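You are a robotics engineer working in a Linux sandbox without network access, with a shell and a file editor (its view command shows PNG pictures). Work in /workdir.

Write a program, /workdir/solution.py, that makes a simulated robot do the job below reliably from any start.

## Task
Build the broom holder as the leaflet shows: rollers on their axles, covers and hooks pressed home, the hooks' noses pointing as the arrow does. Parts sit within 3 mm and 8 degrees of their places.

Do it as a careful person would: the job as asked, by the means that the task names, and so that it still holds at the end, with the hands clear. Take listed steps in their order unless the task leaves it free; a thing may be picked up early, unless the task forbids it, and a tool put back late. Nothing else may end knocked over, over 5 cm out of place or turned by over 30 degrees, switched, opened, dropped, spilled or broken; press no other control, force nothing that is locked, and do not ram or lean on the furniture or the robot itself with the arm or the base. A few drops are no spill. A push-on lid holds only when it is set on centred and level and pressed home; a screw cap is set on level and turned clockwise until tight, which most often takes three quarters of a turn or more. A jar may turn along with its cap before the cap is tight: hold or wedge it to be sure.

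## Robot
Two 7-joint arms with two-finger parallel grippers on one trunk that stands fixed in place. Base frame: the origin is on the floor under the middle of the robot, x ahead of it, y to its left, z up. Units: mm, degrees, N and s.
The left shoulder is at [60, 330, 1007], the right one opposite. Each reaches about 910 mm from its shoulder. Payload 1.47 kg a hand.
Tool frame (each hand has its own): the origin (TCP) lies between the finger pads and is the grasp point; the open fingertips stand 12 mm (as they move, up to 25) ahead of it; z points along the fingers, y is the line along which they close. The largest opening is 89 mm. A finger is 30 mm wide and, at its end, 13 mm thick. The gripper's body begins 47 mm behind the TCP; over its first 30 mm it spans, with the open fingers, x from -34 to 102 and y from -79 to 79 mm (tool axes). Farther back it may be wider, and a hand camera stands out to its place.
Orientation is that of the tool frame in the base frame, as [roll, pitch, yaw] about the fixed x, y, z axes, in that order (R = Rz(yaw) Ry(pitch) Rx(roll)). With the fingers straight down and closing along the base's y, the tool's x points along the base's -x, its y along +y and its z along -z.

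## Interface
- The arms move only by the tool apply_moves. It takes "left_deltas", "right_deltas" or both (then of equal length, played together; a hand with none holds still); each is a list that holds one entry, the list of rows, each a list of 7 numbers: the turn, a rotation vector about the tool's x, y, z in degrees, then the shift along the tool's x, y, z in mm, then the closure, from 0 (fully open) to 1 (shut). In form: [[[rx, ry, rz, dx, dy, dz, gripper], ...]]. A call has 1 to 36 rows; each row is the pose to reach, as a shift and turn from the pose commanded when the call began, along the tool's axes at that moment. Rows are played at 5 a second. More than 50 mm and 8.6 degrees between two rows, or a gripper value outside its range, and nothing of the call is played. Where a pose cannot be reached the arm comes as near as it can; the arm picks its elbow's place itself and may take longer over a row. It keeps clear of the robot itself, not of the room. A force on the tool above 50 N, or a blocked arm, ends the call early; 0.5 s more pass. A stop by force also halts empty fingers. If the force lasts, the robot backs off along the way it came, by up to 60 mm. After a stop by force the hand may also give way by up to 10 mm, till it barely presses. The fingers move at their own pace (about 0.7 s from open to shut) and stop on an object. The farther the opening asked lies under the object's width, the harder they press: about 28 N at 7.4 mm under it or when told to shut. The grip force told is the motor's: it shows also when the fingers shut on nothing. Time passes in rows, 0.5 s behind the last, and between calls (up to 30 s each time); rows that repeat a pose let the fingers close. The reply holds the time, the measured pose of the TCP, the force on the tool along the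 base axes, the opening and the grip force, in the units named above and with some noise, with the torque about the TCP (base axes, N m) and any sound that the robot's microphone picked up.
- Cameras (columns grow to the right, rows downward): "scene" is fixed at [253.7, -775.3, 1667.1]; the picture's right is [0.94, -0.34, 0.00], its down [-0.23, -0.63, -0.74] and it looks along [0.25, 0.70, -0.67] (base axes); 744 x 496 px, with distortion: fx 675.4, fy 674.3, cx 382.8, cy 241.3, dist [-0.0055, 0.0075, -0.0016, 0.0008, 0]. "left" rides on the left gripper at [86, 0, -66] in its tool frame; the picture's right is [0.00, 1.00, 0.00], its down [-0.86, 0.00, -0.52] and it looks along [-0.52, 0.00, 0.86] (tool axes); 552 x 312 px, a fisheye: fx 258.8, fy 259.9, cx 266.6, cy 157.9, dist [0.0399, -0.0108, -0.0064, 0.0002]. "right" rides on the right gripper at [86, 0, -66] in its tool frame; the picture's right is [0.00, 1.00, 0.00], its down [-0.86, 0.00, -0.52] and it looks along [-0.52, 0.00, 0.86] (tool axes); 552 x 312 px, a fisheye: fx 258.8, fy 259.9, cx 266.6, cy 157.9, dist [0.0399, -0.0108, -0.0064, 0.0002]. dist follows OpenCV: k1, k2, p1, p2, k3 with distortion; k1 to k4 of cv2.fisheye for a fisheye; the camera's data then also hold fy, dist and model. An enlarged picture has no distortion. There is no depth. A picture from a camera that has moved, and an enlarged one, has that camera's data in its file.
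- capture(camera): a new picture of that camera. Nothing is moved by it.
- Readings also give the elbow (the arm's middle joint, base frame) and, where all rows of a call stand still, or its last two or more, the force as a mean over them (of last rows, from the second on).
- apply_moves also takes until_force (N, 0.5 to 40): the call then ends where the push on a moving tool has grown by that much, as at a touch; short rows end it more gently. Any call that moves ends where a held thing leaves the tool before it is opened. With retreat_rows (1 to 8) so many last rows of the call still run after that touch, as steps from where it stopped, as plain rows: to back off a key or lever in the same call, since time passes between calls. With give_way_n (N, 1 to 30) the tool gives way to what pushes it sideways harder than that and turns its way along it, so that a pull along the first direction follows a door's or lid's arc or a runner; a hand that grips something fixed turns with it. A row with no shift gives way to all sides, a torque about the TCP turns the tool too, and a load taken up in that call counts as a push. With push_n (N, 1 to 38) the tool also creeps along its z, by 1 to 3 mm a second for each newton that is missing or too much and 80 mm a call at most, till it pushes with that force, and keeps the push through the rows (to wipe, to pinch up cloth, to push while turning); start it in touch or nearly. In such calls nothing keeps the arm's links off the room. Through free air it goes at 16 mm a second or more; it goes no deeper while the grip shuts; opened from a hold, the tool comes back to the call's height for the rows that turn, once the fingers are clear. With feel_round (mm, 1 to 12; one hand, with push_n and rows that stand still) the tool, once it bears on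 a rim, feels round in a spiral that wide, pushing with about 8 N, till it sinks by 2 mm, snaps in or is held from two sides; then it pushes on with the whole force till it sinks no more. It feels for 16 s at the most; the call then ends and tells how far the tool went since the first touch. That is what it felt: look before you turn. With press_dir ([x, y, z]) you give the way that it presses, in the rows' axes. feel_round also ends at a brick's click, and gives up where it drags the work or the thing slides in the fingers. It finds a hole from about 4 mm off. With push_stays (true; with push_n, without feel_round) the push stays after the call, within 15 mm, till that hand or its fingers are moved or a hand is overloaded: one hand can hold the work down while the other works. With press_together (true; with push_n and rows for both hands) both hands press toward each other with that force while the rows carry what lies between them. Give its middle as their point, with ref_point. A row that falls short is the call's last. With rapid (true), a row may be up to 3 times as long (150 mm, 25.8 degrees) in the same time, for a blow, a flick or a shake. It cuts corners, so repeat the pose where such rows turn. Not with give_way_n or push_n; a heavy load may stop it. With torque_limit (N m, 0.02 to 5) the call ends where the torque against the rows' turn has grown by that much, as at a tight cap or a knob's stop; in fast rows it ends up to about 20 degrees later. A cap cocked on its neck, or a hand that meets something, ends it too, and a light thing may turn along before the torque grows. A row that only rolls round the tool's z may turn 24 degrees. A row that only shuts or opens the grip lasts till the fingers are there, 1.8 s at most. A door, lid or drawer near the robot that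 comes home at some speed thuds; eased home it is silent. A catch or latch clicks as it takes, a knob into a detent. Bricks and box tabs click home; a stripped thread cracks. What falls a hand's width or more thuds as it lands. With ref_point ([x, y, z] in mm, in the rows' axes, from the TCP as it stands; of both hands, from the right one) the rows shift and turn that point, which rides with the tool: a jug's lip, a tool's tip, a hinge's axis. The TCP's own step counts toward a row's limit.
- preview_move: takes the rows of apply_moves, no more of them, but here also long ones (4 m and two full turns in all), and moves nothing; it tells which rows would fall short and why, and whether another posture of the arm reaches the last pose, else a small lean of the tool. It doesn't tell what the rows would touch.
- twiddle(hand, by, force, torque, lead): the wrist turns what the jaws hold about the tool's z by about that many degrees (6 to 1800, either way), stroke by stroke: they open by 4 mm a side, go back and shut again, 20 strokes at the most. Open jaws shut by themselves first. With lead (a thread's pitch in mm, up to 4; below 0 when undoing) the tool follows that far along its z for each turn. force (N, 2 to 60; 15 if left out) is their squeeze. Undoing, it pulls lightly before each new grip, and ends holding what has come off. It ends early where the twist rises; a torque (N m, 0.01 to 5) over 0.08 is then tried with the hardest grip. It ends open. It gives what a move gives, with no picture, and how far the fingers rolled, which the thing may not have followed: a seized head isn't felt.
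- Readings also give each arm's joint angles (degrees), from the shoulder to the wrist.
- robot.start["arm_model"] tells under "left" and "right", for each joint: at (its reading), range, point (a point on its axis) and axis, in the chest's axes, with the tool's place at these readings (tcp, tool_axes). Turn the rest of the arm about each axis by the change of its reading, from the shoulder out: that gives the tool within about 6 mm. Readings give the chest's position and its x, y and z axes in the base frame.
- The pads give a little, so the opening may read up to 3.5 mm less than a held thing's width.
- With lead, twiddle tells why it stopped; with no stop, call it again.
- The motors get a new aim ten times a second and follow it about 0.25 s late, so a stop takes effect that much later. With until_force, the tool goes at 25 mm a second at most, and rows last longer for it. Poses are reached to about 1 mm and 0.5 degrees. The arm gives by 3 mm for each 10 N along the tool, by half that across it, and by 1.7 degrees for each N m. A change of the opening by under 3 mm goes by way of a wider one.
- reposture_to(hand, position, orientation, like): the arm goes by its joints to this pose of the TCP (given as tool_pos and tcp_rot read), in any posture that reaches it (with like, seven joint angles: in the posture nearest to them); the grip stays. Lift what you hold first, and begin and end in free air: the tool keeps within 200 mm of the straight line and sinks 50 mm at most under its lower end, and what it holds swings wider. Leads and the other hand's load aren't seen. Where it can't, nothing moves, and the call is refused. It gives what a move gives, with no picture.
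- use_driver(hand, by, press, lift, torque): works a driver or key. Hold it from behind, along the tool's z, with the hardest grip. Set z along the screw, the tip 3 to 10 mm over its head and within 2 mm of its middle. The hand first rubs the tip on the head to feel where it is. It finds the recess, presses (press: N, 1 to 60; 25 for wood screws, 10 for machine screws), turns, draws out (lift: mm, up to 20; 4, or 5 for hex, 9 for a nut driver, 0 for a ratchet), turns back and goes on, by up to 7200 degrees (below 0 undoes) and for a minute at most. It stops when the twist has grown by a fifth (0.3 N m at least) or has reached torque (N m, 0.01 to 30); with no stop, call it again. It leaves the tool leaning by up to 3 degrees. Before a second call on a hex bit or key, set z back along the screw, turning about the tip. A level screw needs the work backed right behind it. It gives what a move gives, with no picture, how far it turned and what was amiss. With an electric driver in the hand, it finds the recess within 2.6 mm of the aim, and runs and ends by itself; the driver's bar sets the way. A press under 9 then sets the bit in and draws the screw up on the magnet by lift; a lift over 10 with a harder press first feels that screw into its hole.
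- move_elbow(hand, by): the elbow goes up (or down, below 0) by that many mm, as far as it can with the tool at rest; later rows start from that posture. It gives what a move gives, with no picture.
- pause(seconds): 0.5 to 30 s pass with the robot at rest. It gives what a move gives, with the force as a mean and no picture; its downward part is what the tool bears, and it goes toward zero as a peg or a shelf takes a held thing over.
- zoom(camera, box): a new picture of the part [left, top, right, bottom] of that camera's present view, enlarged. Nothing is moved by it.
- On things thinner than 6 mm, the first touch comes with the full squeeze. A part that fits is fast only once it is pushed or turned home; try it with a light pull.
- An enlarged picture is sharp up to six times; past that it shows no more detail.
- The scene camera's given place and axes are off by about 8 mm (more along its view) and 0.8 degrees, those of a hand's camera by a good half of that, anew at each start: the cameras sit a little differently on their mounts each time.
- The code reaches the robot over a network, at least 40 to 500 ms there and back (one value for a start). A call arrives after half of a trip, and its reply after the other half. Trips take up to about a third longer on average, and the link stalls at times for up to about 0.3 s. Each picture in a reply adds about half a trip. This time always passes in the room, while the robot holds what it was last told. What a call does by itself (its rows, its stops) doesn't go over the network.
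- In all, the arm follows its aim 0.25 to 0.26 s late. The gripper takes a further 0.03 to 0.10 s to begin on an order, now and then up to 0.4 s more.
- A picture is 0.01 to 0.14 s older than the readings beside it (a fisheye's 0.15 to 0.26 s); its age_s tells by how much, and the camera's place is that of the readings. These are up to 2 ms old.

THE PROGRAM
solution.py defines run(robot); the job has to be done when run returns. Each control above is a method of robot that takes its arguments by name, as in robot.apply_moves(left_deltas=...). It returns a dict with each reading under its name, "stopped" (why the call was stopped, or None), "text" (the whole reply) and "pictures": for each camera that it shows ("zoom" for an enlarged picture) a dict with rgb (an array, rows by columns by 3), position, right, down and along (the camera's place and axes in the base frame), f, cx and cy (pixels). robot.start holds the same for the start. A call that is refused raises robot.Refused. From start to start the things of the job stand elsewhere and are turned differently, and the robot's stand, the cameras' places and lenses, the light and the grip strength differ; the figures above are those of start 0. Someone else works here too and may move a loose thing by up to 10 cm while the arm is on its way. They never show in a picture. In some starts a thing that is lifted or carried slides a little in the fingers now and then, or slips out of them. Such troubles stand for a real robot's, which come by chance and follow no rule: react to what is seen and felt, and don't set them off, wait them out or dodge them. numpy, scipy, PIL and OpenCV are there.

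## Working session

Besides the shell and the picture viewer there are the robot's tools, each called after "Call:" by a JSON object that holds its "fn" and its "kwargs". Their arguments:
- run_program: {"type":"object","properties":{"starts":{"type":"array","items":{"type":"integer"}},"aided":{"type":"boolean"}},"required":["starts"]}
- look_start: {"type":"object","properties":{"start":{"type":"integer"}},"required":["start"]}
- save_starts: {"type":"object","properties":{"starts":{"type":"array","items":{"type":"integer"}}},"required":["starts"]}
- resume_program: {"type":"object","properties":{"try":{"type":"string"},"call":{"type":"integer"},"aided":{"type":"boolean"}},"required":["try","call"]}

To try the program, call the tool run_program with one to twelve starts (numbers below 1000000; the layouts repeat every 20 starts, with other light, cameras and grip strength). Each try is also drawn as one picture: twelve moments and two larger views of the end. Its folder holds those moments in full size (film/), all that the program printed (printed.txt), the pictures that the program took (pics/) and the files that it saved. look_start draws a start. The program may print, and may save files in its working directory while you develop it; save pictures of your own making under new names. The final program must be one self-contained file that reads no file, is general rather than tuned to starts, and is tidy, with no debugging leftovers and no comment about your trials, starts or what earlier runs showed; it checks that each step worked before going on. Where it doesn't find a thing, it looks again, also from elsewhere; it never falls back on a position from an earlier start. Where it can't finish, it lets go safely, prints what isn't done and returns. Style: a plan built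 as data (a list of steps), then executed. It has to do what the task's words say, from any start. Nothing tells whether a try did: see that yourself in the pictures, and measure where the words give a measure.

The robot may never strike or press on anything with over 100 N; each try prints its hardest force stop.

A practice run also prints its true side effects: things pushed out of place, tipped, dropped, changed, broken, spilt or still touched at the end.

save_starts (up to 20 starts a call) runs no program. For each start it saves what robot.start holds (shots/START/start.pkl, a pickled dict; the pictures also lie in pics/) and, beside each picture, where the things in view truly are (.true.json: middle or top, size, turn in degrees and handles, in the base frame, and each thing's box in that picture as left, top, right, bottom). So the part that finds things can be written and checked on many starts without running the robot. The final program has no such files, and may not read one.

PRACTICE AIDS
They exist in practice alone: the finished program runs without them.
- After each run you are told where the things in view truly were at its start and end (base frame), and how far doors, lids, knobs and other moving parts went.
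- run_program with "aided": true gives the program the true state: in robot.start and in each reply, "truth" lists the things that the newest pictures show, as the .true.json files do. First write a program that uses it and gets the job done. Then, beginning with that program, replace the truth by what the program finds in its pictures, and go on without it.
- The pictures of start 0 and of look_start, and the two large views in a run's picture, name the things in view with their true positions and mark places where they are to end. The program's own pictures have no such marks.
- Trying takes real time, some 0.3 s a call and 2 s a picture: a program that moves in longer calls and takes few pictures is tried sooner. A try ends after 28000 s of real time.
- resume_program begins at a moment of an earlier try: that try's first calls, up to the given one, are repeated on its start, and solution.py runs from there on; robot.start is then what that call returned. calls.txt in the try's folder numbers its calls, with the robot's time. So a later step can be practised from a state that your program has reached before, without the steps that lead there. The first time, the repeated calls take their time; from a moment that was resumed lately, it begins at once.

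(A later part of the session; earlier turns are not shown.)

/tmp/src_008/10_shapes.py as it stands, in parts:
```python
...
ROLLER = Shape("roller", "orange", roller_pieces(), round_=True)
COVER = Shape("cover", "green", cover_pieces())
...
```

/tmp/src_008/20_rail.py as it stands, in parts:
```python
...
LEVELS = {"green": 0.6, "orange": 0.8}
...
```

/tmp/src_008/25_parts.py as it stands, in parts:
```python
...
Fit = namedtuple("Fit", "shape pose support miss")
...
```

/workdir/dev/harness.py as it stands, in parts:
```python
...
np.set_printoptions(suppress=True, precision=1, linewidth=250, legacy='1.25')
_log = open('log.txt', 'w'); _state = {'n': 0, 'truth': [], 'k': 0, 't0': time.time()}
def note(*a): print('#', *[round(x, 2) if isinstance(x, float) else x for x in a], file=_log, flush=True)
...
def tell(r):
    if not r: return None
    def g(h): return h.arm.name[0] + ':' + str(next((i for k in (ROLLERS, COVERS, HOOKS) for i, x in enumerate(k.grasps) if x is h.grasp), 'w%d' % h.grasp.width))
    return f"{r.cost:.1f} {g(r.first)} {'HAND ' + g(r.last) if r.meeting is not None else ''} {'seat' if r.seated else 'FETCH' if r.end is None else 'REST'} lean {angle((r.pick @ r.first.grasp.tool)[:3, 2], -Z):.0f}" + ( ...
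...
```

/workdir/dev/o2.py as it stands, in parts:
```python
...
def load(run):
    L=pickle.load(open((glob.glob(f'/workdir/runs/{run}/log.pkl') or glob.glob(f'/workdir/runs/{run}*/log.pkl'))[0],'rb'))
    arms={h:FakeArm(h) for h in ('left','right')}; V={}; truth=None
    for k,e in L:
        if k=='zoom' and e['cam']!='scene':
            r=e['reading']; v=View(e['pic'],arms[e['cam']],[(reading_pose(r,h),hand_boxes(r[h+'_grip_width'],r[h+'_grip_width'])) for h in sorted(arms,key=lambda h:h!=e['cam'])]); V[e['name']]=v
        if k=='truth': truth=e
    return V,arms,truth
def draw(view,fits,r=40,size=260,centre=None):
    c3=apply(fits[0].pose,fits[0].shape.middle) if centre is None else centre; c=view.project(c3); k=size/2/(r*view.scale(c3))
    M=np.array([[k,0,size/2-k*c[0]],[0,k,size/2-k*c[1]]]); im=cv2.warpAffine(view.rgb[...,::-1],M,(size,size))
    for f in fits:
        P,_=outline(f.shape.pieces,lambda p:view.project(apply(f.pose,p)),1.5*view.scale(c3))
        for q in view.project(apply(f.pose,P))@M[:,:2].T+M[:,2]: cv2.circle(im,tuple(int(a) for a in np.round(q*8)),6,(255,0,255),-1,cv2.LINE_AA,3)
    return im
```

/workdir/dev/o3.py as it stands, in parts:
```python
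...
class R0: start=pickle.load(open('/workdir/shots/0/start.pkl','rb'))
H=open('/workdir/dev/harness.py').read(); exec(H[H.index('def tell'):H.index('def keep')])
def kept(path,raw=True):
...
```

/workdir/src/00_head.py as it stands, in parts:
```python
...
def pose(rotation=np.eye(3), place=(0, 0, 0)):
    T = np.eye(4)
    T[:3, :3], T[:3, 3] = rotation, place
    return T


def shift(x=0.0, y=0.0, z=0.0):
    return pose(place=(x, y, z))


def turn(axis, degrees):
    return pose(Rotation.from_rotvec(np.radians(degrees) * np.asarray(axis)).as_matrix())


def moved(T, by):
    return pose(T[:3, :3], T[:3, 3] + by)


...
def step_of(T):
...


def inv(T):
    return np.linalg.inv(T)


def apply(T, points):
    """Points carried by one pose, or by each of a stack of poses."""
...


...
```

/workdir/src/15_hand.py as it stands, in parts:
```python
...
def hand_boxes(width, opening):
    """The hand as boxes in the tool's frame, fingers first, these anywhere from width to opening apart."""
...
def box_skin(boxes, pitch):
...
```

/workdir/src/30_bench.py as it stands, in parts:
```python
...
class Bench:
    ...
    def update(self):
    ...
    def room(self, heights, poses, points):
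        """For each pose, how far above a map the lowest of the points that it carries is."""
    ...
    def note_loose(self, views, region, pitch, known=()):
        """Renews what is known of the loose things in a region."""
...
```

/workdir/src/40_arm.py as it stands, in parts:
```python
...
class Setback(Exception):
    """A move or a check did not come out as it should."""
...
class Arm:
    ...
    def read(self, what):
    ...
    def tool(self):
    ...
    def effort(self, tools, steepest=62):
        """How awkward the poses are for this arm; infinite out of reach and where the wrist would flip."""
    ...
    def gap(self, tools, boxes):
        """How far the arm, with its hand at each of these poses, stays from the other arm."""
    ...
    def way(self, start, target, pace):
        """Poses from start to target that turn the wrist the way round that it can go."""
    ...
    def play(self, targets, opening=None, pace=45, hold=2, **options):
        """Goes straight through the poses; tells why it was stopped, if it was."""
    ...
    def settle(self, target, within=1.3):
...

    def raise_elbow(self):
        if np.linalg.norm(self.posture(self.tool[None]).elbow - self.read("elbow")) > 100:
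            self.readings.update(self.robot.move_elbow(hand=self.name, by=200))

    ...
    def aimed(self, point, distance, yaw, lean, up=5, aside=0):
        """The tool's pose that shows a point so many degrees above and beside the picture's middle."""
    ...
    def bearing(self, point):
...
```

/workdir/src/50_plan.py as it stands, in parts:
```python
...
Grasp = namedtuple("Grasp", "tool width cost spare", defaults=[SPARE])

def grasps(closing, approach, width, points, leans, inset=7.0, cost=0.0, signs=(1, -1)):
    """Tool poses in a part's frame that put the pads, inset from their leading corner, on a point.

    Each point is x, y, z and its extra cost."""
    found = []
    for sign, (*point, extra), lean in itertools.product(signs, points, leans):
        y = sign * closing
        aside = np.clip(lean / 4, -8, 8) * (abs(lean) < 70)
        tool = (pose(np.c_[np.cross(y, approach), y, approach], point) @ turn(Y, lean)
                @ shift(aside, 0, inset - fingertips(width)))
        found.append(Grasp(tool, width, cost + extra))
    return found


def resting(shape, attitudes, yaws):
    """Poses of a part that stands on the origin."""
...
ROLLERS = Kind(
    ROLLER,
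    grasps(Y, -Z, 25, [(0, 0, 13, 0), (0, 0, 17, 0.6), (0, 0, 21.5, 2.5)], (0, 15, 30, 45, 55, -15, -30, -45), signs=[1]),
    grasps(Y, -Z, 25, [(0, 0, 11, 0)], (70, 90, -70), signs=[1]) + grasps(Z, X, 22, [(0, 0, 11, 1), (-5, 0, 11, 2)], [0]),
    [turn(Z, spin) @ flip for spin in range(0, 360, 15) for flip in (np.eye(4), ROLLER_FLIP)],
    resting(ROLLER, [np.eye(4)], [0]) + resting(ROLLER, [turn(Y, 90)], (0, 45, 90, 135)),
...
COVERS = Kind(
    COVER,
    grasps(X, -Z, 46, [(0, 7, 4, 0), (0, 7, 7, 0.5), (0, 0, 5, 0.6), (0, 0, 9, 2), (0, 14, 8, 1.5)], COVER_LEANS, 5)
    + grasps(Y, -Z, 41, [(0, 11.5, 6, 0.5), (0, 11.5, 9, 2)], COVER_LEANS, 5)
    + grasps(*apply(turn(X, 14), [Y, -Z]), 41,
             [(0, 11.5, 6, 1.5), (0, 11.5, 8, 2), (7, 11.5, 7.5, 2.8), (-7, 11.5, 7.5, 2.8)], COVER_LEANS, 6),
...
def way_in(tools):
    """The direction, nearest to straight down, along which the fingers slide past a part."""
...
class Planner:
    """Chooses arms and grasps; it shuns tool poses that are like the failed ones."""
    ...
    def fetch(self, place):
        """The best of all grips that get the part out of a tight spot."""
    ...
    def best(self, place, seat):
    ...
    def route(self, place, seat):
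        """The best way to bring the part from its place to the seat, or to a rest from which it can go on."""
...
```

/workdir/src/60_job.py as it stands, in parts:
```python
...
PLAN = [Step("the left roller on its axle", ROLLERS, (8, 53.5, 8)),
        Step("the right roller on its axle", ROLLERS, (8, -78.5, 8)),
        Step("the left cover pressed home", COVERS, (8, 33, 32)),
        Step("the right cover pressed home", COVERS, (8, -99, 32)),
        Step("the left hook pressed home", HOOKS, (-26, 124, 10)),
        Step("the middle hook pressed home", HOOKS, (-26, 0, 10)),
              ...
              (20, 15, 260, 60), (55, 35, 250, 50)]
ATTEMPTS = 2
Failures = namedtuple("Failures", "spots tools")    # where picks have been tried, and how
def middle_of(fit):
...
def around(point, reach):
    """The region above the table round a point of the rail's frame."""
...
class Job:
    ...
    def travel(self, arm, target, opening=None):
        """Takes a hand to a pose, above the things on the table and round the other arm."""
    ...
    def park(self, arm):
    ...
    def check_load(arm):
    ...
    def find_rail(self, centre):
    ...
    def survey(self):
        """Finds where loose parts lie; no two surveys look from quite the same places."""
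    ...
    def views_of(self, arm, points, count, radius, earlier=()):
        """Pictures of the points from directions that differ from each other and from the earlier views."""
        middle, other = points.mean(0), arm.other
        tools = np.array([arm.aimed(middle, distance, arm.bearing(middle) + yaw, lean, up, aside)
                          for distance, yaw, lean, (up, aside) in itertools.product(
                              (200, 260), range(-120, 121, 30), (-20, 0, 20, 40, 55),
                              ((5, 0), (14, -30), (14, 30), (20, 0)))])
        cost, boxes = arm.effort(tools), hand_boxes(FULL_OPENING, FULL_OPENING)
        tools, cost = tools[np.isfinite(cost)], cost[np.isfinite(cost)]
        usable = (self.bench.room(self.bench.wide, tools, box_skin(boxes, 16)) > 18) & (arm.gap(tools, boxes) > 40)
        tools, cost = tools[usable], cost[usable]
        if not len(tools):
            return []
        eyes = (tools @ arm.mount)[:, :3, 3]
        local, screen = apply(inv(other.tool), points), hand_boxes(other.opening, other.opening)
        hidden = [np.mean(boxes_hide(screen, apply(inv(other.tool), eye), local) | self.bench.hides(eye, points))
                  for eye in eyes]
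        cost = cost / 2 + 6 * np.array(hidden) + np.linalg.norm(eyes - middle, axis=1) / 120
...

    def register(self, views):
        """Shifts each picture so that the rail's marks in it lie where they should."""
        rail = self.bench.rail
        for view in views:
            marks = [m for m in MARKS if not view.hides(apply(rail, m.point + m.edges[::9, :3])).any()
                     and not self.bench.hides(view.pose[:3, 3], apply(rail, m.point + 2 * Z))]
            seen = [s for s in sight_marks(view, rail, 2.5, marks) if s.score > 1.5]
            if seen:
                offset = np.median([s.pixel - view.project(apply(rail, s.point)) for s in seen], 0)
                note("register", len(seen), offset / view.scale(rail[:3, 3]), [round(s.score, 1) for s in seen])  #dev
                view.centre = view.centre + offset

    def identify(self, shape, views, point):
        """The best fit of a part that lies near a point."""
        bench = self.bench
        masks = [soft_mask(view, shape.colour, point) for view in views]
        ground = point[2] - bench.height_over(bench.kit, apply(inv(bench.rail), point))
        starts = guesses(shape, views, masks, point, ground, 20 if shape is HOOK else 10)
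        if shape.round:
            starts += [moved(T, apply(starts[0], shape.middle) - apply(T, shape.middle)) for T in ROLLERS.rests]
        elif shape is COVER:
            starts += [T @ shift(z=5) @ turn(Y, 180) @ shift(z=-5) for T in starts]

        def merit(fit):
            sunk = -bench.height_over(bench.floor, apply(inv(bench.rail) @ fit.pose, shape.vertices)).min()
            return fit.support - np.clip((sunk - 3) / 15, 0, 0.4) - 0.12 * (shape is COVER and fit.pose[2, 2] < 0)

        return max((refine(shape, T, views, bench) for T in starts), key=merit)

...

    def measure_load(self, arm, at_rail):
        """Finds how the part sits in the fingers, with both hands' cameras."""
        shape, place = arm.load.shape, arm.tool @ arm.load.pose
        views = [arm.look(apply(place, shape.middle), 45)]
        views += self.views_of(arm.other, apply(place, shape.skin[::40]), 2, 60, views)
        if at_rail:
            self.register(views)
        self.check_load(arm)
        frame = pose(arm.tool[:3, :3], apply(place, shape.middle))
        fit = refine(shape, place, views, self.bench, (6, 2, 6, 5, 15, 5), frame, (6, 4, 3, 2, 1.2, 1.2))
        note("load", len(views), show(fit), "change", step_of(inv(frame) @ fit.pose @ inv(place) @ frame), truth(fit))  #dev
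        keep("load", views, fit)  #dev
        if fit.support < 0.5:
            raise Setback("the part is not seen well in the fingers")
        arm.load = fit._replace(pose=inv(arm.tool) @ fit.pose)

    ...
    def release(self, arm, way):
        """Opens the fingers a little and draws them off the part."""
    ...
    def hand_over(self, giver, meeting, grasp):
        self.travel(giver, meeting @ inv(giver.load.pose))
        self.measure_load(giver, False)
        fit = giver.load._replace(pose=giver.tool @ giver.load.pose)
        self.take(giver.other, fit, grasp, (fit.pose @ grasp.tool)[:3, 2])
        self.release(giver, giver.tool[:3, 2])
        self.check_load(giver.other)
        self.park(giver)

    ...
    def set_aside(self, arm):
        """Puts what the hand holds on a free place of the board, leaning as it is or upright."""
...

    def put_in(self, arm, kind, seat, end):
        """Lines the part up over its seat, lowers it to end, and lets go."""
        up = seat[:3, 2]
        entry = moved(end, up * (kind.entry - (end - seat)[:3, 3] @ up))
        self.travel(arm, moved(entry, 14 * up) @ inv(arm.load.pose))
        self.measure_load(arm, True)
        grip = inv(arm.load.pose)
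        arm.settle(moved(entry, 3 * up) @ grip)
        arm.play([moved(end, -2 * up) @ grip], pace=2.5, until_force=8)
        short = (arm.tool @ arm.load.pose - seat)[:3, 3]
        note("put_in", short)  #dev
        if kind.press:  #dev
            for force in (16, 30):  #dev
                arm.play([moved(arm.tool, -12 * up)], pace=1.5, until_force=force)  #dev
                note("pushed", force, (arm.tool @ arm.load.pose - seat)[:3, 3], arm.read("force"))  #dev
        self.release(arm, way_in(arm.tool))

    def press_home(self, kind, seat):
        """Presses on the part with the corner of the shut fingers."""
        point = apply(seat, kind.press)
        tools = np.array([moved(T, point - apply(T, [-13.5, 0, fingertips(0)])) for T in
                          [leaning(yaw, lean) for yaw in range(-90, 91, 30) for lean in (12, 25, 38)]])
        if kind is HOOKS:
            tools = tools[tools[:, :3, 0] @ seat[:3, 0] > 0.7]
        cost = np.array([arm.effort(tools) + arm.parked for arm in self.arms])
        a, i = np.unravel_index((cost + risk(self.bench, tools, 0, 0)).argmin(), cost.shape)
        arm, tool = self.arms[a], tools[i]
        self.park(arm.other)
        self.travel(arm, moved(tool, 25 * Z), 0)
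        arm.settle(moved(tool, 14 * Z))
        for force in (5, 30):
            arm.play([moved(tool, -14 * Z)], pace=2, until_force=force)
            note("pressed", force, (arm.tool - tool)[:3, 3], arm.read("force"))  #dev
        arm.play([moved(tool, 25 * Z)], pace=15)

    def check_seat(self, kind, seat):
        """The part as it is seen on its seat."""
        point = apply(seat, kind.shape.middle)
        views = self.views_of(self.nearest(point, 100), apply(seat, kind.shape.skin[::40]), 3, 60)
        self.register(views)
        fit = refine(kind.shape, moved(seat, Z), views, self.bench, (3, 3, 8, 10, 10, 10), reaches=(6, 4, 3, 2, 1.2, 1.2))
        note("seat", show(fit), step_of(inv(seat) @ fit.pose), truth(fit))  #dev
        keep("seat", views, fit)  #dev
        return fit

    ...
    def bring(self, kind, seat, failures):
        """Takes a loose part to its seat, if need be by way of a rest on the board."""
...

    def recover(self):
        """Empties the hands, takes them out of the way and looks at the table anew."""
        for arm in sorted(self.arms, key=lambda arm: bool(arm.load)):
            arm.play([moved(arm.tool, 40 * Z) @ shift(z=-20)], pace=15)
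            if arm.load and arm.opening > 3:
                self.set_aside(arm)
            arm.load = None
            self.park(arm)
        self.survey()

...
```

```bash
cd /workdir && cat > /tmp/w.py <<'E'
exec(open('/workdir/dev/o3.py').read())
job=Job(R0); L,R=job.arms
for p in sorted(glob.glob('runs/010*/k*_load.pkl')):
    f,V,B,t,d=kept(p)
    if len(V)>1: continue
    T=V[0].tool; L.readings['left_tool_pos']=T[:3,3]; L.readings['left_tcp_rot']=Rotation.from_matrix(T[:3,:3]).as_euler('xyz',degrees=True); L.readings['left_grip_width']=30
    middle=middle_of(f); arm=R
    tools = np.array([arm.aimed(middle, distance, arm.bearing(middle) + yaw, lean, up, aside) for distance, yaw, lean, (up, aside) in itertools.product((200, 260,320), range(-120, 121, 30), (-20, 0, 20, 40, 55),((5, 0), (14, -30), (14, 30), (20, 0)))]).reshape(3,-1,4,4)
    boxes=hand_boxes(89,89)
    print(p,L.read('tcp_rot').round(),end=' ')
    for tl in tools:
        e=np.isfinite(arm.effort(tl)); r=B.room(B.wide,tl,box_skin(boxes,16))>18; g=arm.gap(tl,boxes)
        print('| eff',e.sum(),'room',(e&r).sum(),'gap',np.sort(g[e&r])[-3:].round(),end=' ')
    print()
E
python /tmp/w.py
```

```text
runs/010_start17/k003_load.pkl [180.  31. -90.] | eff 66 room 65 gap [ 6. 10. 31.] | eff 58 room 58 gap [-5. 11. 19.] | eff 59 room 59 gap [15. 26. 43.] 
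runs/010_start17/k013_load.pkl [180.  12. -90.] | eff 68 room 67 gap [26. 36. 39.] | eff 58 room 58 gap [26. 28. 42.] | eff 59 room 59 gap [54. 61. 62.] 
runs/010_start18/k003_load.pkl [-179.   15.  -90.] | eff 23 room 23 gap [ 2. 14. 17.] | eff 24 room 24 gap [ 7. 12. 28.] | eff 26 room 26 gap [34. 41. 63.] 
runs/010_start18/k011_load.pkl [179. -25.  90.] | eff 25 room 25 gap [ 1. 12. 13.] | eff 26 room 26 gap [ 2. 24. 30.] | eff 26 room 26 gap [10. 51. 52.] 
runs/010_start3/k003_load.pkl [-179.   15.  -89.] | eff 48 room 48 gap [16. 17. 35.] | eff 46 room 46 gap [16. 29. 30.] | eff 49 room 49 gap [41. 64. 66.] 
runs/010_start7/k003_load.pkl [-180.   16.  -89.] | eff 51 room 51 gap [15. 15. 37.] | eff 46 room 46 gap [16. 27. 29.] | eff 49 room 49 gap [38. 63. 66.] 
```

```bash
cd /workdir && for s in 17 18 3 7; do grep -h "^# put_in\|^# pushed\|heard: snap\|=====\|^# pressed 30" runs/010_start$s/log.txt | sed -E 's/.*heard: snap.*/SNAP/; s/# ===== the (\w+) (\w+).*/\n\2/; s/# put_in//; s/# pushed/P/; s/# pressed 30/F/' | tr '\n' ' ' | tr -s ' ' | sed -E 's/ (roller|cover|hook) /\n\1 /g'; echo; done; grep -h "heard" runs/010_start*/log.txt | grep -v "snap" | sed -E 's/.*(heard.*)/\1/' | sort | uniq -c
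```

```text
roller [ 1.1 -0.7 5.6]
roller [-0.1 -0.4 7.2]
cover [0.8 0.3 7. ] SNAP P 16 [ 0.5 0.4 -0.6] [-2.9, 3.9, 9.4] P 30 [ 1. -0.6 -6.3] [-8.1, 7.4, 20.7] F [ 0.5 -1.6 0.2] [-13.0, 4.9, 24.6]
cover [ 0.2 -0.7 5.3] SNAP P 16 [ 0.9 -0.6 0.2] [-2.3, 3.5, 10.8] P 30 [ 1.6 -1.8 -3. ] [-9.7, 6.7, 22.0] F [0.6 1.7 0.4] [-5.3, -3.7, 18.8]
hook [-1.1 -0.5 3.4] SNAP P 16 [ 0.1 0.4 -2.2] [-2.5, -1.2, 12.5] P 30 [ 3.7 1.3 -4.3] [-4.8, -6.8, 24.8] F [ 5.1 -0.8 -0.7] [-3.5, 1.5, 21.7]
hook [-0.3 -0.5 4.8] SNAP P 16 [-0.1 0.2 0.3] [-1.3, -3.3, 8.6] P 30 [ 1.5 2. -1. ] [-5.8, -7.4, 22.8] F [ 3.4 -1.1 0.2] [-1.8, 2.3, 18.1]
hook [ 0.6 -0.7 4.1] SNAP P 16 [ 2.6 -1.9 -0.4] [-3.0, 2.3, 10.8] P 30 [ 4.4 -2.6 -1.5] [-5.8, 5.7, 23.8] F [4. 0.8 0.2] [-3.6, -4.0, 20.1] 

roller [-1.1 -0.1 8.6]
roller [-1.2 -0.3 6. ]
cover [ 0.8 -0.3 4.2] P 16 [ 1.8 0.4 -1.2] [-2.3, 2.2, 10.5] SNAP P 30 [ 1.9 1.8 -5.2] [-4.7, 2.9, 20.1] F [0.9 0.3 0.4] [-8.4, -0.2, 20.6]
cover [ 0.1 -0. 5.1] SNAP P 16 [ 0.7 0.4 -1.5] [-7.8, -4.5, 12.9] P 30 [ 2.5 0.9 -5.7] [-10.4, -6.3, 22.0] F [-1. -1. 0.8] [-9.7, 4.2, 19.8]
hook [0.8 0.1 4.7] SNAP P 16 [2.3 0.1 1. ] [-1.8, 0.5, 9.3] P 30 [ 5.2 -0.1 -1.4] [-5.2, -0.4, 23.4] F [ 3.4 -0.4 -0.1] [-2.4, 1.1, 17.8]
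hook hook [ 1.6 -0.7 9.6] P 16 [3.4 0.5 8.6] [-3.1, -2.3, 15.6] P 30 [9. 1.4 6.3] [1.2, -0.3, 22.3] 

roller [ 0.8 -0.6 5.6]
roller [1.3 0.6 6.8]
cover [-0.8 1. 5.5] SNAP P 16 [ 0.2 0.6 -1. ] [-9.2, 4.2, 15.5] P 30 [ 1.2 0.4 -2.9] [-13.2, 5.3, 26.5] F [ 1.3 0.3 -0.4] [-7.9, 2.8, 18.2]
cover [-0.2 0.3 6.7] P 16 [-0.1 0.1 3.7] [0.3, -0.3, -0.4] SNAP P 30 [ 0.1 -0. 0.8] [-7.7, 4.7, 12.4] F [ 0.7 0.3 -0.1] [-7.5, -2.3, 17.9]
hook [0.2 0.1 3.1] P 16 [ 0.4 -0. 1.6] [-2.6, -3.5, 11.1] SNAP P 30 [ 2.2 1.1 -2.8] [-5.5, -6.5, 21.3] F [ 3.9 0.3 -0.4] [-2.8, 2.7, 19.6]
hook [ 0.1 -0.4 4.4] SNAP P 16 [ 0.4 -0.2 -0.3] [-4.6, -2.6, 8.9] P 30 [ 2.2 0.4 -0.9] [-8.8, -6.1, 21.6] F [3.2 0.7 0.3] [0.4, 0.2, 16.6]
hook [-0.2 -0.1 4.9] SNAP P 16 [ 0.2 0.1 -0. ] [-3.6, -2.9, 8.6] P 30 [ 2.6 1.1 -0.9] [-9.1, -4.2, 23.6] F [ 3.1 0.1 -0.3] [-2.8, -3.4, 15.7] 

roller [0.1 1. 7.9]
roller cover [ 0.6 -0.2 5.4] SNAP P 16 [ 0.6 -0.5 -0.6] [-8.5, 5.0, 16.5] P 30 [ 1. -1.7 -8.1] [-12.0, 5.3, 23.7] F [-1.3 -0.9 0.5] [-13.4, 3.8, 23.3]
cover [0.7 0.3 5.8] P 16 [0.6 0.4 4.5] [-5.7, -2.9, 12.3] SNAP P 30 [ 1.1 1.2 -0.8] [-8.8, -4.5, 21.4] F [0.4 0.6 0.5] [-11.2, -6.2, 19.1]
hook [0.5 0.4 4.8] SNAP P 16 [ 1.1 1.3 -1. ] [-3.6, -3.3, 14.1] P 30 [ 4.4 1.8 -2.4] [-5.0, -8.4, 25.5] F [3.4 0.2 0.1] [-2.8, 2.1, 22.0]
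hook [ 0.1 -0.2 4.4] SNAP P 16 [ 1.3 -0.6 0.1] [-2.3, 1.8, 9.4] P 30 [ 4.6 -0.9 -1.5] [-6.0, 5.1, 24.7] F [4.1 0.3 0.5] [-4.3, 4.3, 16.9]
hook [0.6 0. 4.2] SNAP P 16 [ 1. -0.4 -0.9] [-3.4, 3.6, 9.5] P 30 [ 3.5 -1. -1.8] [-7.2, 7.3, 23.8] F [4.2 1.6 0.8] [-1.9, -1.7, 18.7] 
      1 heard: thud, thud
```

```bash
cd /workdir && python - <<'E'
def between(a,b,new):
    global s
    i=s.index(a); j=s.index(b,i) if b else len(s); s=s[:i]+new+s[j:]
p='src/50_plan.py'; s=open(p).read()
s=s.replace('def grasps(closing, approach, width, points, leans, inset=7.0, cost=0.0, signs=(1, -1)):','def grasps(closing, approach, width, points, leans, inset=7.0, corner=8.0, signs=(1, -1)):')
s=s.replace('''    Each point is x, y, z and its extra cost."""''','''    Each point is x, y, z and its cost. A leaning pad moves aside by up to corner, to keep its corner high."""''')
s=s.replace("for sign, (*point, extra), lean in","for sign, (*point, cost), lean in").replace("np.clip(lean / 4, -8, 8) * (abs(lean) < 70)","np.clip(lean / 4, -corner, corner)").replace("Grasp(tool, width, cost + extra)","Grasp(tool, width, cost)")
between('    grasps(Y, -Z, 25, [(0, 0, 13, 0)','    [turn(Z, spin)','''    grasps(Y, -Z, 26, [(0, 0, 13, 0), (0, 0, 17, 0.6), (0, 0, 21.5, 2.5)], (0, 15, 30, 45, 55, -15, -30, -45), signs=[1])
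    + grasps(Y, -Z, 26, [(0, 0, 17, 1), (0, 0, 20, 2)], (48, 55), 4, corner=0, signs=[1]),
    grasps(Y, -Z, 26, [(0, 0, 17, 1)], [60], 4, corner=0, signs=[1]),
''')
open(p,'w').write(s)

p='src/40_arm.py'; s=open(p).read()
s=s.replace('''    def raise_elbow(self):''','''    def push(self, way, force, **options):
        """Moves slowly along a vector until the force has grown that much; tells whether something snapped."""
        self.play([moved(self.tool, way)], pace=2, until_force=force, **options)
        return "snap" in self.readings["text"]

    def feel_round(self, direction, force):
        """Feels for a hole with what the hand holds and pushes it in; tells whether something snapped."""
        self.play([self.tool], feel_round=4, push_n=force, press_dir=(direction @ self.tool[:3, :3]).tolist())
        return "snap" in self.readings["text"]

    def raise_elbow(self):''').replace("def push(self, way, force, **options):","def push(self, way, force):").replace("until_force=force, **options)","until_force=force)")
open(p,'w').write(s)

p='src/60_job.py'; s=open(p).read()
between('    def register(self','    def identify(self','')
s=s.replace("(200, 260), range(-120","(200, 260, 330), range(-120").replace("(arm.gap(tools, boxes) > 40)","(arm.gap(tools, boxes) > 32)")
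s=s.replace('''        if at_rail:
            self.register(views)
''','').replace("def measure_load(self, arm, at_rail):","def measure_load(self, arm):").replace("measure_load(giver, False)","measure_load(giver)")
s=s.replace('''        self.register(views)
''','')
between('    def put_in(self','    def press_home(self','''    def put_in(self, arm, kind, seat, end):
        """Lines the part up over its seat, lowers it to end and lets go; tells whether it snapped home."""
        up, snapped = seat[:3, 2], False

        def on_rim():
            return (arm.tool @ arm.load.pose - seat)[:3, 3] @ up > kind.entry - 1.8

        entry = moved(end, up * (kind.entry - (end - seat)[:3, 3] @ up))
        for attempt in range(3):
            self.travel(arm, moved(entry, 12 * up) @ inv(arm.load.pose))
            self.measure_load(arm)
            grip = inv(arm.load.pose)
            grip = shift(*DEV.get('miss', (0, 0))) @ grip  #dev
            arm.settle(moved(entry, 3 * up) @ grip, 1.0)
            arm.play([moved(end, -2 * up) @ grip], pace=2.5, until_force=8)
            self.check_load(arm)
            note("put_in", (arm.tool @ arm.load.pose - seat)[:3, 3])  #dev
            if on_rim():
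                snapped = arm.feel_round(-up, 12)
                note("felt", snapped, (arm.tool @ arm.load.pose - seat)[:3, 3])  #dev
            if snapped or not on_rim():
                break
            arm.play([moved(arm.tool, 12 * up)], pace=5)
        else:
            raise Setback("the part does not go in")
        for force in (14, 22, 30) if kind.press else ():
            snapped = snapped or arm.push(-10 * up, force)
        note("pushed", snapped, (arm.tool @ arm.load.pose - seat)[:3, 3], arm.read("force"))  #dev
        self.release(arm, way_in(arm.tool))
        return snapped

''')
s=s.replace('''        """Presses on the part with the corner of the shut fingers."""''','''        """Presses on the part with the corner of the shut fingers; tells whether it snapped home."""''')
between('        for force in (5, 30):','    def check_seat','''        snapped = arm.push(-26 * Z, 22) or arm.push(-12 * Z, 36)
        note("pressed", snapped, (arm.tool - tool)[:3, 3], arm.read("force"))  #dev
        arm.play([moved(tool, 25 * Z)], pace=15)
        return snapped

''')
between('    def recover(self',None,'''    def clear_hands(self):
        """Sets down what the hands hold and takes them out of the way."""
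        for arm in sorted(self.arms, key=lambda arm: bool(arm.load)):
            if not arm.parked:
                arm.play([moved(arm.tool, 35 * Z) @ shift(z=-15)], pace=15)
            if arm.load and arm.opening > 3:
                self.set_aside(arm)
            arm.load = None
            self.park(arm)

    def secure(self, kind, seat, snapped):
        """Checks the part that has been let go on its seat, and presses it until it is home."""
        for _ in range(3):
            fit = self.check_seat(kind, seat)
            if fit.support < 0.5:
                if snapped:
                    return
                raise Setback("the part is not on its seat")
            step = step_of(inv(seat) @ fit.pose)
            offset = np.linalg.norm(middle_of(fit) - apply(seat, kind.shape.middle))
            if offset < 2.2 and np.linalg.norm(step[3:5]) < 5 and (snapped or not kind.press):
                return
            if not kind.press:
                raise Setback("the part does not sit right")
            snapped = self.press_home(kind, seat) or snapped or offset < 1.2
        if not snapped:
            raise Setback("the part does not snap home")

    def carry_out(self, step):
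        """Does one step of the plan and tells whether it is seen to be done."""
        kind, bench = step.kind, self.bench
        seat, failures, placed = bench.rail @ shift(*step.seat), Failures([], []), None
        for attempt in range(ATTEMPTS):
            try:
                if attempt:
                    self.clear_hands()
                if placed is None:
                    if attempt:
                        self.survey()
                    placed = self.bring(kind, seat, failures)
                snapped, placed = placed, placed or None
                self.secure(kind, seat, snapped)
                bench.mounted.append(Fit(kind.shape, seat, 1, 0))
                bench.update()
                return True
            except Setback as setback:
                note("SETBACK", setback)  #dev
                print(f"{step.what}: {setback}")
        return False


def run(robot):
    job = Job(robot)
    job.find_rail(np.array([640.0, 0, 762]))
    job.survey()
    for step in PLAN:
        note("=====", step.what)  #dev
        if not job.carry_out(step):
            print("not done:", step.what)
            break
    job.clear_hands()
''')
s=s.replace('ATTEMPTS = 2','ATTEMPTS = 5')
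open(p,'w').write(s)
s=open('dev/harness.py').read()
if 'DEV =' not in s: s=s.replace("_log = open(","DEV = {}\n_log = open("); open('dev/harness.py','w').write(s)
E
cat > /tmp/w.py <<'E'
exec(open('/workdir/dev/o3.py').read())
job=Job(R0)
for p,n in ((sorted(glob.glob('runs/010_start18/k*_examine.pkl'))[-1],6),(sorted(glob.glob('runs/010_start7/k*_examine.pkl'))[3],1)):
    f,V,B,t,d=kept(p); spot=apply(inv(B.rail),middle_of(f)); B.note_loose(V,around(spot,45),2,[f])
    P=Planner(B,job.arms,PLAN[n].kind,[]); seat=B.rail@shift(*PLAN[n].seat)
    print(p,spot,f.pose[:3,:3],tell(P.route(f.pose,seat)),tell(P.fetch(f.pose)),[len(v) for v in B.loose.values()])
    if n==6: cv2.imwrite('/tmp/m.jpg',np.hstack([draw(v,[f],60,330) for v in V]))
B.loose={c:np.zeros((0,3)) for c in LEVELS}; B.update()
for rx in (590,740):
  B.rail=shift(rx,0,762); B.update()
  for yaw in range(0,180,30):
    T=B.rail@shift(-100,-60,0)@resting(ROLLER,[turn(Y,90)],[yaw])[0]; print(rx,'lying',yaw,tell(Planner(B,job.arms,ROLLERS,[]).best(T,B.rail@shift(*PLAN[1].seat))))
  for yaw in range(0,360,120):
    T=B.rail@shift(-100,60,0)@resting(COVER,[turn(Y,180)],[yaw])[0]; print(rx,'flipped',yaw,tell(Planner(B,job.arms,COVERS,[]).best(T,B.rail@shift(*PLAN[2].seat))))
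E
python /tmp/w.py
```

```text
runs/010_start18/k039_examine.pkl [  10.82 -120.83   15.05] [[ 0.38 -0.02  0.93]
 [ 0.02  1.    0.01]
 [-0.93  0.02  0.38]] inf l:0  seat lean 68/0 z 772 inf l:w14  FETCH lean 15 [4, 7]
runs/010_start7/k009_examine.pkl [-100.11 -181.23   12.76] [[-0.2  -0.95 -0.25]
 [-0.07 -0.24  0.97]
 [-0.98  0.21 -0.02]] inf l:0  seat lean 91/0 z 771 10.1 l:w34  FETCH lean 12 [7542, 0]
590 lying 0 9.8 r:w28  FETCH lean 0
590 lying 30 7.1 l:25  seat lean 35/55 z 782
590 lying 60 6.9 l:25  seat lean 35/55 z 782
590 lying 90 7.9 r:25  seat lean 35/55 z 782
590 lying 120 8.0 r:25  seat lean 35/55 z 782
590 lying 150 8.6 r:25  seat lean 35/55 z 782
590 flipped 0 10.9 r:w55  FETCH lean 0
590 flipped 120 10.5 l:w55  FETCH lean 0
590 flipped 240 11.0 r:w54  FETCH lean 0
740 lying 0 10.7 l:25  seat lean 35/55 z 782
740 lying 30 8.8 l:25  seat lean 35/55 z 782
740 lying 60 9.8 r:w28  FETCH lean 0
740 lying 90 9.4 l:25  seat lean 35/55 z 782
740 lying 120 9.9 l:w28  FETCH lean 12
740 lying 150 9.7 r:w23  FETCH lean 0
740 flipped 0 11.0 l:w55  FETCH lean 0
740 flipped 120 11.1 l:w42  FETCH lean 0
740 flipped 240 11.3 l:w42  FETCH lean 0
```

View /tmp/m.jpg

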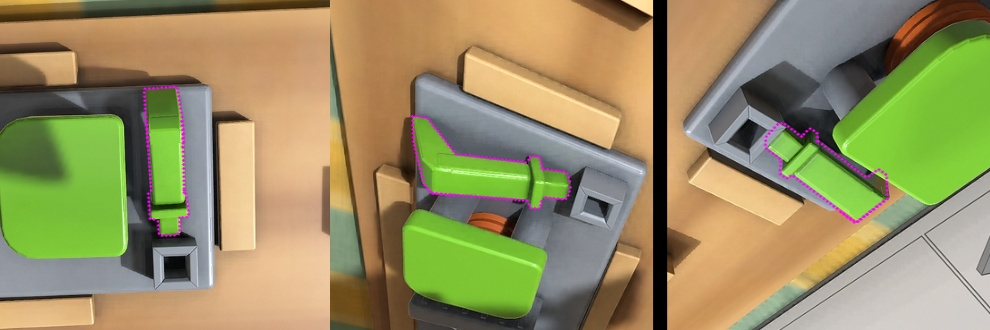

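```bash
cd /workdir && wc -l src/*.py && cat src/00_head.py src/10_shapes.py src/15_hand.py
```

```text
   99 src/00_head.py
  116 src/10_shapes.py
   46 src/15_hand.py
  194 src/20_rail.py
  121 src/25_parts.py
  121 src/30_bench.py
  175 src/40_arm.py
  219 src/50_plan.py
  448 src/60_job.py
 1539 total
"""Builds the broom holder: two rollers, two covers and three hooks on the rail.

The hand cameras find the rail and calibrate themselves on it. Each part is then
located by fitting its outline, picked with a grasp that also suits its seat (set
down and taken anew where no such grasp exists), measured in the fingers, put in,
pressed home and checked. Lengths are in mm, poses are 4 x 4 matrices.
"""
import contextlib
import functools
import itertools
from collections import namedtuple

import cv2
import numpy as np
from scipy.ndimage import maximum_filter1d
from scipy.optimize import least_squares
from scipy.spatial import ConvexHull
from scipy.spatial.transform import Rotation

cv2.setNumThreads(1)


# ---------------------------------------------------------------- geometry

X, Y, Z = np.eye(3)


def pose(rotation=np.eye(3), place=(0, 0, 0)):
    T = np.eye(4)
    T[:3, :3], T[:3, 3] = rotation, place
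    return T


def shift(x=0.0, y=0.0, z=0.0):
    return pose(place=(x, y, z))


def turn(axis, degrees):
    return pose(Rotation.from_rotvec(np.radians(degrees) * np.asarray(axis)).as_matrix())


def moved(T, by):
    return pose(T[:3, :3], T[:3, 3] + by)


def nudge(step):
    """The pose of a small step: three shifts, then a rotation vector in degrees."""
    return pose(Rotation.from_rotvec(step[3:6], degrees=True).as_matrix(), step[:3])


def step_of(T):
    return np.r_[T[:3, 3], Rotation.from_matrix(T[:3, :3]).as_rotvec(degrees=True)]


def inv(T):
    return np.linalg.inv(T)


def apply(T, points):
    """Points carried by one pose, or by each of a stack of poses."""
    points = np.asarray(points, float)
    if T.ndim == 2:
        return points @ T[:3, :3].T + T[:3, 3]
    return points @ T[:, :3, :3].transpose(0, 2, 1) + T[:, None, :3, 3]


def unit(v):
    return v / (np.linalg.norm(v, axis=-1, keepdims=True) + 1e-12)


def dot(a, b):
    return np.sum(a * b, -1)


def angle(a, b):
    return np.degrees(np.arccos(np.clip(dot(unit(a), unit(b)), -1, 1)))


def swing(a, b):
    """The rotation vectors of the shortest turns that take directions a to b."""
    return unit(np.cross(a, b)) * np.radians(angle(a, b))[..., None]


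def leaning(yaw, lean):
    """A tool that points down with its camera toward yaw, the camera's side raised by lean."""
    return turn(Z, yaw) @ turn(X, 180) @ turn(Y, lean)


def grid(*axes):
    return np.stack(np.meshgrid(*axes, indexing="ij"), -1).reshape(-1, len(axes))


def sample(image, pixels):
    """Image values at pixel positions of any shape; 0 outside the image."""
    flat = np.asarray(pixels, np.float32).reshape(-1, 2)
    padded = np.zeros((-(-max(len(flat), 1) // 1024) * 1024, 2), np.float32)
    padded[:len(flat)] = flat
    values = cv2.remap(image, padded.reshape(-1, 1024, 2), None, cv2.INTER_LINEAR)
    return values.reshape(len(padded), -1)[:len(flat)].reshape(pixels.shape[:-1] + image.shape[2:])


# ---------------------------------------------------------------- the parts

def prism(corners, low, high, bevel):
    """Vertices of a convex polygon drawn out along z, with bevelled ends."""
    corners = np.asarray(corners, float)
    before = unit(corners - np.roll(corners, 1, 0))
    after = np.roll(before, -1, 0)
    inward = (before + after)[:, ::-1] * [-1, 1] / (1 + np.sum(before * after, 1, keepdims=True))
    return np.vstack([np.c_[corners + inset * inward, np.full(len(corners), z)] for inset, z in
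                      ((bevel, low), (0, low + bevel), (0, high - bevel), (bevel, high))])


def arc(x, y, radius, first, last, count):
    a = np.radians(np.linspace(first, last, count))
    return np.c_[x + radius * np.cos(a), y + radius * np.sin(a)]


def disc(x, y, radius, count=16):
    return arc(x, y, radius, 0, 360 - 360 / count, count)


def oblong(x, y, bevel):
    a, b = x - bevel, y - bevel
    return [(x, b), (a, y), (-a, y), (-x, b), (-x, -b), (-a, -y), (a, -y), (x, -b)]


def roller_pieces(radius=13.45, height=21.9, bevel=0.8):
    return [prism(disc(0, 0, radius, 32), 0, height, bevel)]


def cover_pieces(half=23.0, back=9.0, front=32.0, thick=10.1, small=4.0, large=11.8, bevel=1.3, peg=9.0, r=3.0):
    plate = np.vstack([arc(half - large, front - large, large, 0, 90, 7),
                       arc(large - half, front - large, large, 90, 180, 7),
                       arc(small - half, small - back, small, 180, 270, 4),
                       arc(half - small, small - back, small, 270, 360, 4)])
    return [prism(plate, 0, thick, bevel)] + [prism(disc(x, 0, r, 10), -peg, 1, 0.9) for x in (-14, 14)]


def hook_pieces(peg=3.9, foot=10.1, collar=6.9, neck=13.8, deep=4.3, wide=5.8, under=37.1, tip=20.8, low=44.3,
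                high=48.6, top=46.3, heel=44.2, thick=6.0):
    nose = [(-deep, under), (deep, under), (tip, low), (tip, high), (0, top), (-deep, heel)]
    return [prism(oblong(peg, peg, 0.5), 0, foot + 2, 1.2),
            prism(oblong(collar, collar, 0.5), foot, neck, 0.5),
            prism(oblong(deep, wide, 0.5), neck - 1, heel, 0.3),
            apply(turn(X, 90), prism(nose, -thick, thick, 0.5))]


def sphere_directions(count):
    z, a = 1 - (2 * np.arange(count) + 1) / count, np.arange(count) * np.pi * (3 - 5 ** 0.5)
    return np.c_[np.sqrt(1 - z * z) * np.cos(a), np.sqrt(1 - z * z) * np.sin(a), z]


def outline(pieces, project, spacing):
    """Points of the part on its outline in a picture, and the outward normals there."""
    rings = []
    for piece in pieces:
        pixels = project(piece)
        order = cv2.convexHull(pixels.astype(np.float32), returnPoints=False)[:, 0]
        sides = np.roll(pixels[order], -1, 0) - pixels[order]
        rings.append((piece[order], pixels[order], sides, unit(sides[:, ::-1] * [1, -1])))
    points, normals = [], []
    for ring in rings:
        corners, pixels, sides, outward = ring
        lengths = np.linalg.norm(sides, axis=1) + 1e-9
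        ends = np.cumsum(lengths)
        at = np.arange(spacing / 2, ends[-1], spacing)
        i = np.searchsorted(ends, at)
        u = (1 - (ends[i] - at) / lengths[i])[:, None]
        beside = pixels[i] + u * sides[i] + 0.3 * spacing * outward[i]
        free = np.ones(len(i), bool)
        for other in rings:
            if other is not ring:
                free &= (beside @ other[3].T - np.sum(other[1] * other[3], 1)).max(1) > 0
        points.append((corners[i] + u * (np.roll(corners, -1, 0)[i] - corners[i]))[free])
        normals.append(outward[i][free])
    return np.vstack(points), np.vstack(normals)


class Shape:
    """A part as convex pieces, in the frame that it has on the rail."""
    DIRECTIONS = sphere_directions(400)

    def __init__(self, name, colour, pieces, round_=False):
        self.name, self.colour, self.pieces, self.round = name, colour, pieces, round_
        self.vertices = np.vstack(pieces)
        self.middle = (self.vertices.min(0) + self.vertices.max(0)) / 2
        self.size = np.linalg.norm(self.vertices - self.middle, axis=1).max()
        self.faces = [ConvexHull(piece).equations for piece in pieces]
        low, high = self.vertices.min(0), self.vertices.max(0)
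        cells = grid(*[np.linspace(a + 0.1, b - 0.1, int((b - a) / 1.2)) for a, b in zip(low, high)])
        depth = self.distance(cells)
        self.skin = cells[(depth < 0) & (depth > -1.3)]
        rings = [self.ring(d) for d in self.DIRECTIONS]
        self.rings, self.ring_normals = np.array([r[0] for r in rings]), np.array([r[1] for r in rings])
        self.ring_lengths = np.array([r[2] for r in rings])
        axes = Rotation.from_rotvec(swing(Z, sphere_directions(120)))
        spins = [0] if round_ else np.arange(0, 360, 20)
        self.attitudes = np.vstack([(axes * Rotation.from_euler("z", s, True)).as_matrix() for s in spins])

    def distance(self, points):
        """Roughly how far outside the part the points lie (below 0 inside)."""
        return np.min([(points @ f[:, :3].T + f[:, 3]).max(-1) for f in self.faces], axis=0)

    def ring(self, direction, count=40):
        """The outline as seen from afar along a direction."""
        axes = Rotation.from_rotvec(swing(Z, direction)).as_matrix()[:, :2]
        points, normals = outline(self.pieces, lambda p: p @ axes, 1.0)
        pick = np.linspace(0, len(points) - 1, count).astype(int)
        return points[pick], normals[pick] @ axes.T, len(points)


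ROLLER = Shape("roller", "orange", roller_pieces(), round_=True)
COVER = Shape("cover", "green", cover_pieces())
HOOK = Shape("hook", "green", hook_pieces())


# ---------------------------------------------------------------- the hand's shape

FULL_OPENING = 89.0
BODY = np.array([[(-34, -53, -150), (34, 53, -45)],         # housing
                 [(-57, -18, -119), (-34, 18, -79)],        # box on its back
                 [(72, -16, -100), (102, 16, -63)],         # camera
                 [(34, -16, -125), (111, 16, -76)],         # the camera's bracket
                 [(-45, -52, -300), (45, 52, -150)]], float)


def fingertips(opening):
    """How far the fingertips stand ahead of the TCP; they swing forward as they close."""
    return np.sqrt(54.7 ** 2 - (opening / 2 - 9.5) ** 2) - 29.7


def hand_boxes(width, opening):
    """The hand as boxes in the tool's frame, fingers first, these anywhere from width to opening apart."""
    tip, back, inner, outer = fingertips(width), fingertips(opening), width / 2, opening / 2
    side = np.array([[(-15, inner, back - 38), (15, outer + 13, tip)],
                     [(-16, inner + 2, back - 62), (16, outer + 22, tip - 38)],
                     [(-10, inner + 10, back - 95), (10, outer + 44, tip - 58)]])
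    other = np.sort(side * [1, -1, 1], axis=1)
    return np.concatenate([side[:1], other[:1], side[1:], other[1:], BODY])


def box_skin(boxes, pitch):
    points = []
    for low, high in boxes:
        cells = grid(*[np.linspace(a, b, int(np.ceil((b - a) / pitch)) + 1) for a, b in zip(low, high)])
        points.append(cells[np.any((cells == low) | (cells == high), axis=1)])
    return np.vstack(points)


def box_distance(boxes, points):
    beyond = np.abs(points[..., None, :] - boxes.mean(1)) - (boxes[:, 1] - boxes[:, 0]) / 2
    return np.linalg.norm(np.maximum(beyond, 0), axis=-1).min(-1)


def boxes_hide(boxes, eye, points):
    """Whether the straight lines from eye to the points pass through a box."""
    way = (points - eye)[..., None, None, :]
    crossings = (boxes - eye) / np.where(np.abs(way) < 1e-9, 1e-9, way)
    enter, leave = crossings.min(-2).max(-1), crossings.max(-2).min(-1)
    return np.any((enter < leave) & (enter > 0.15) & (enter < 1), axis=-1)
```

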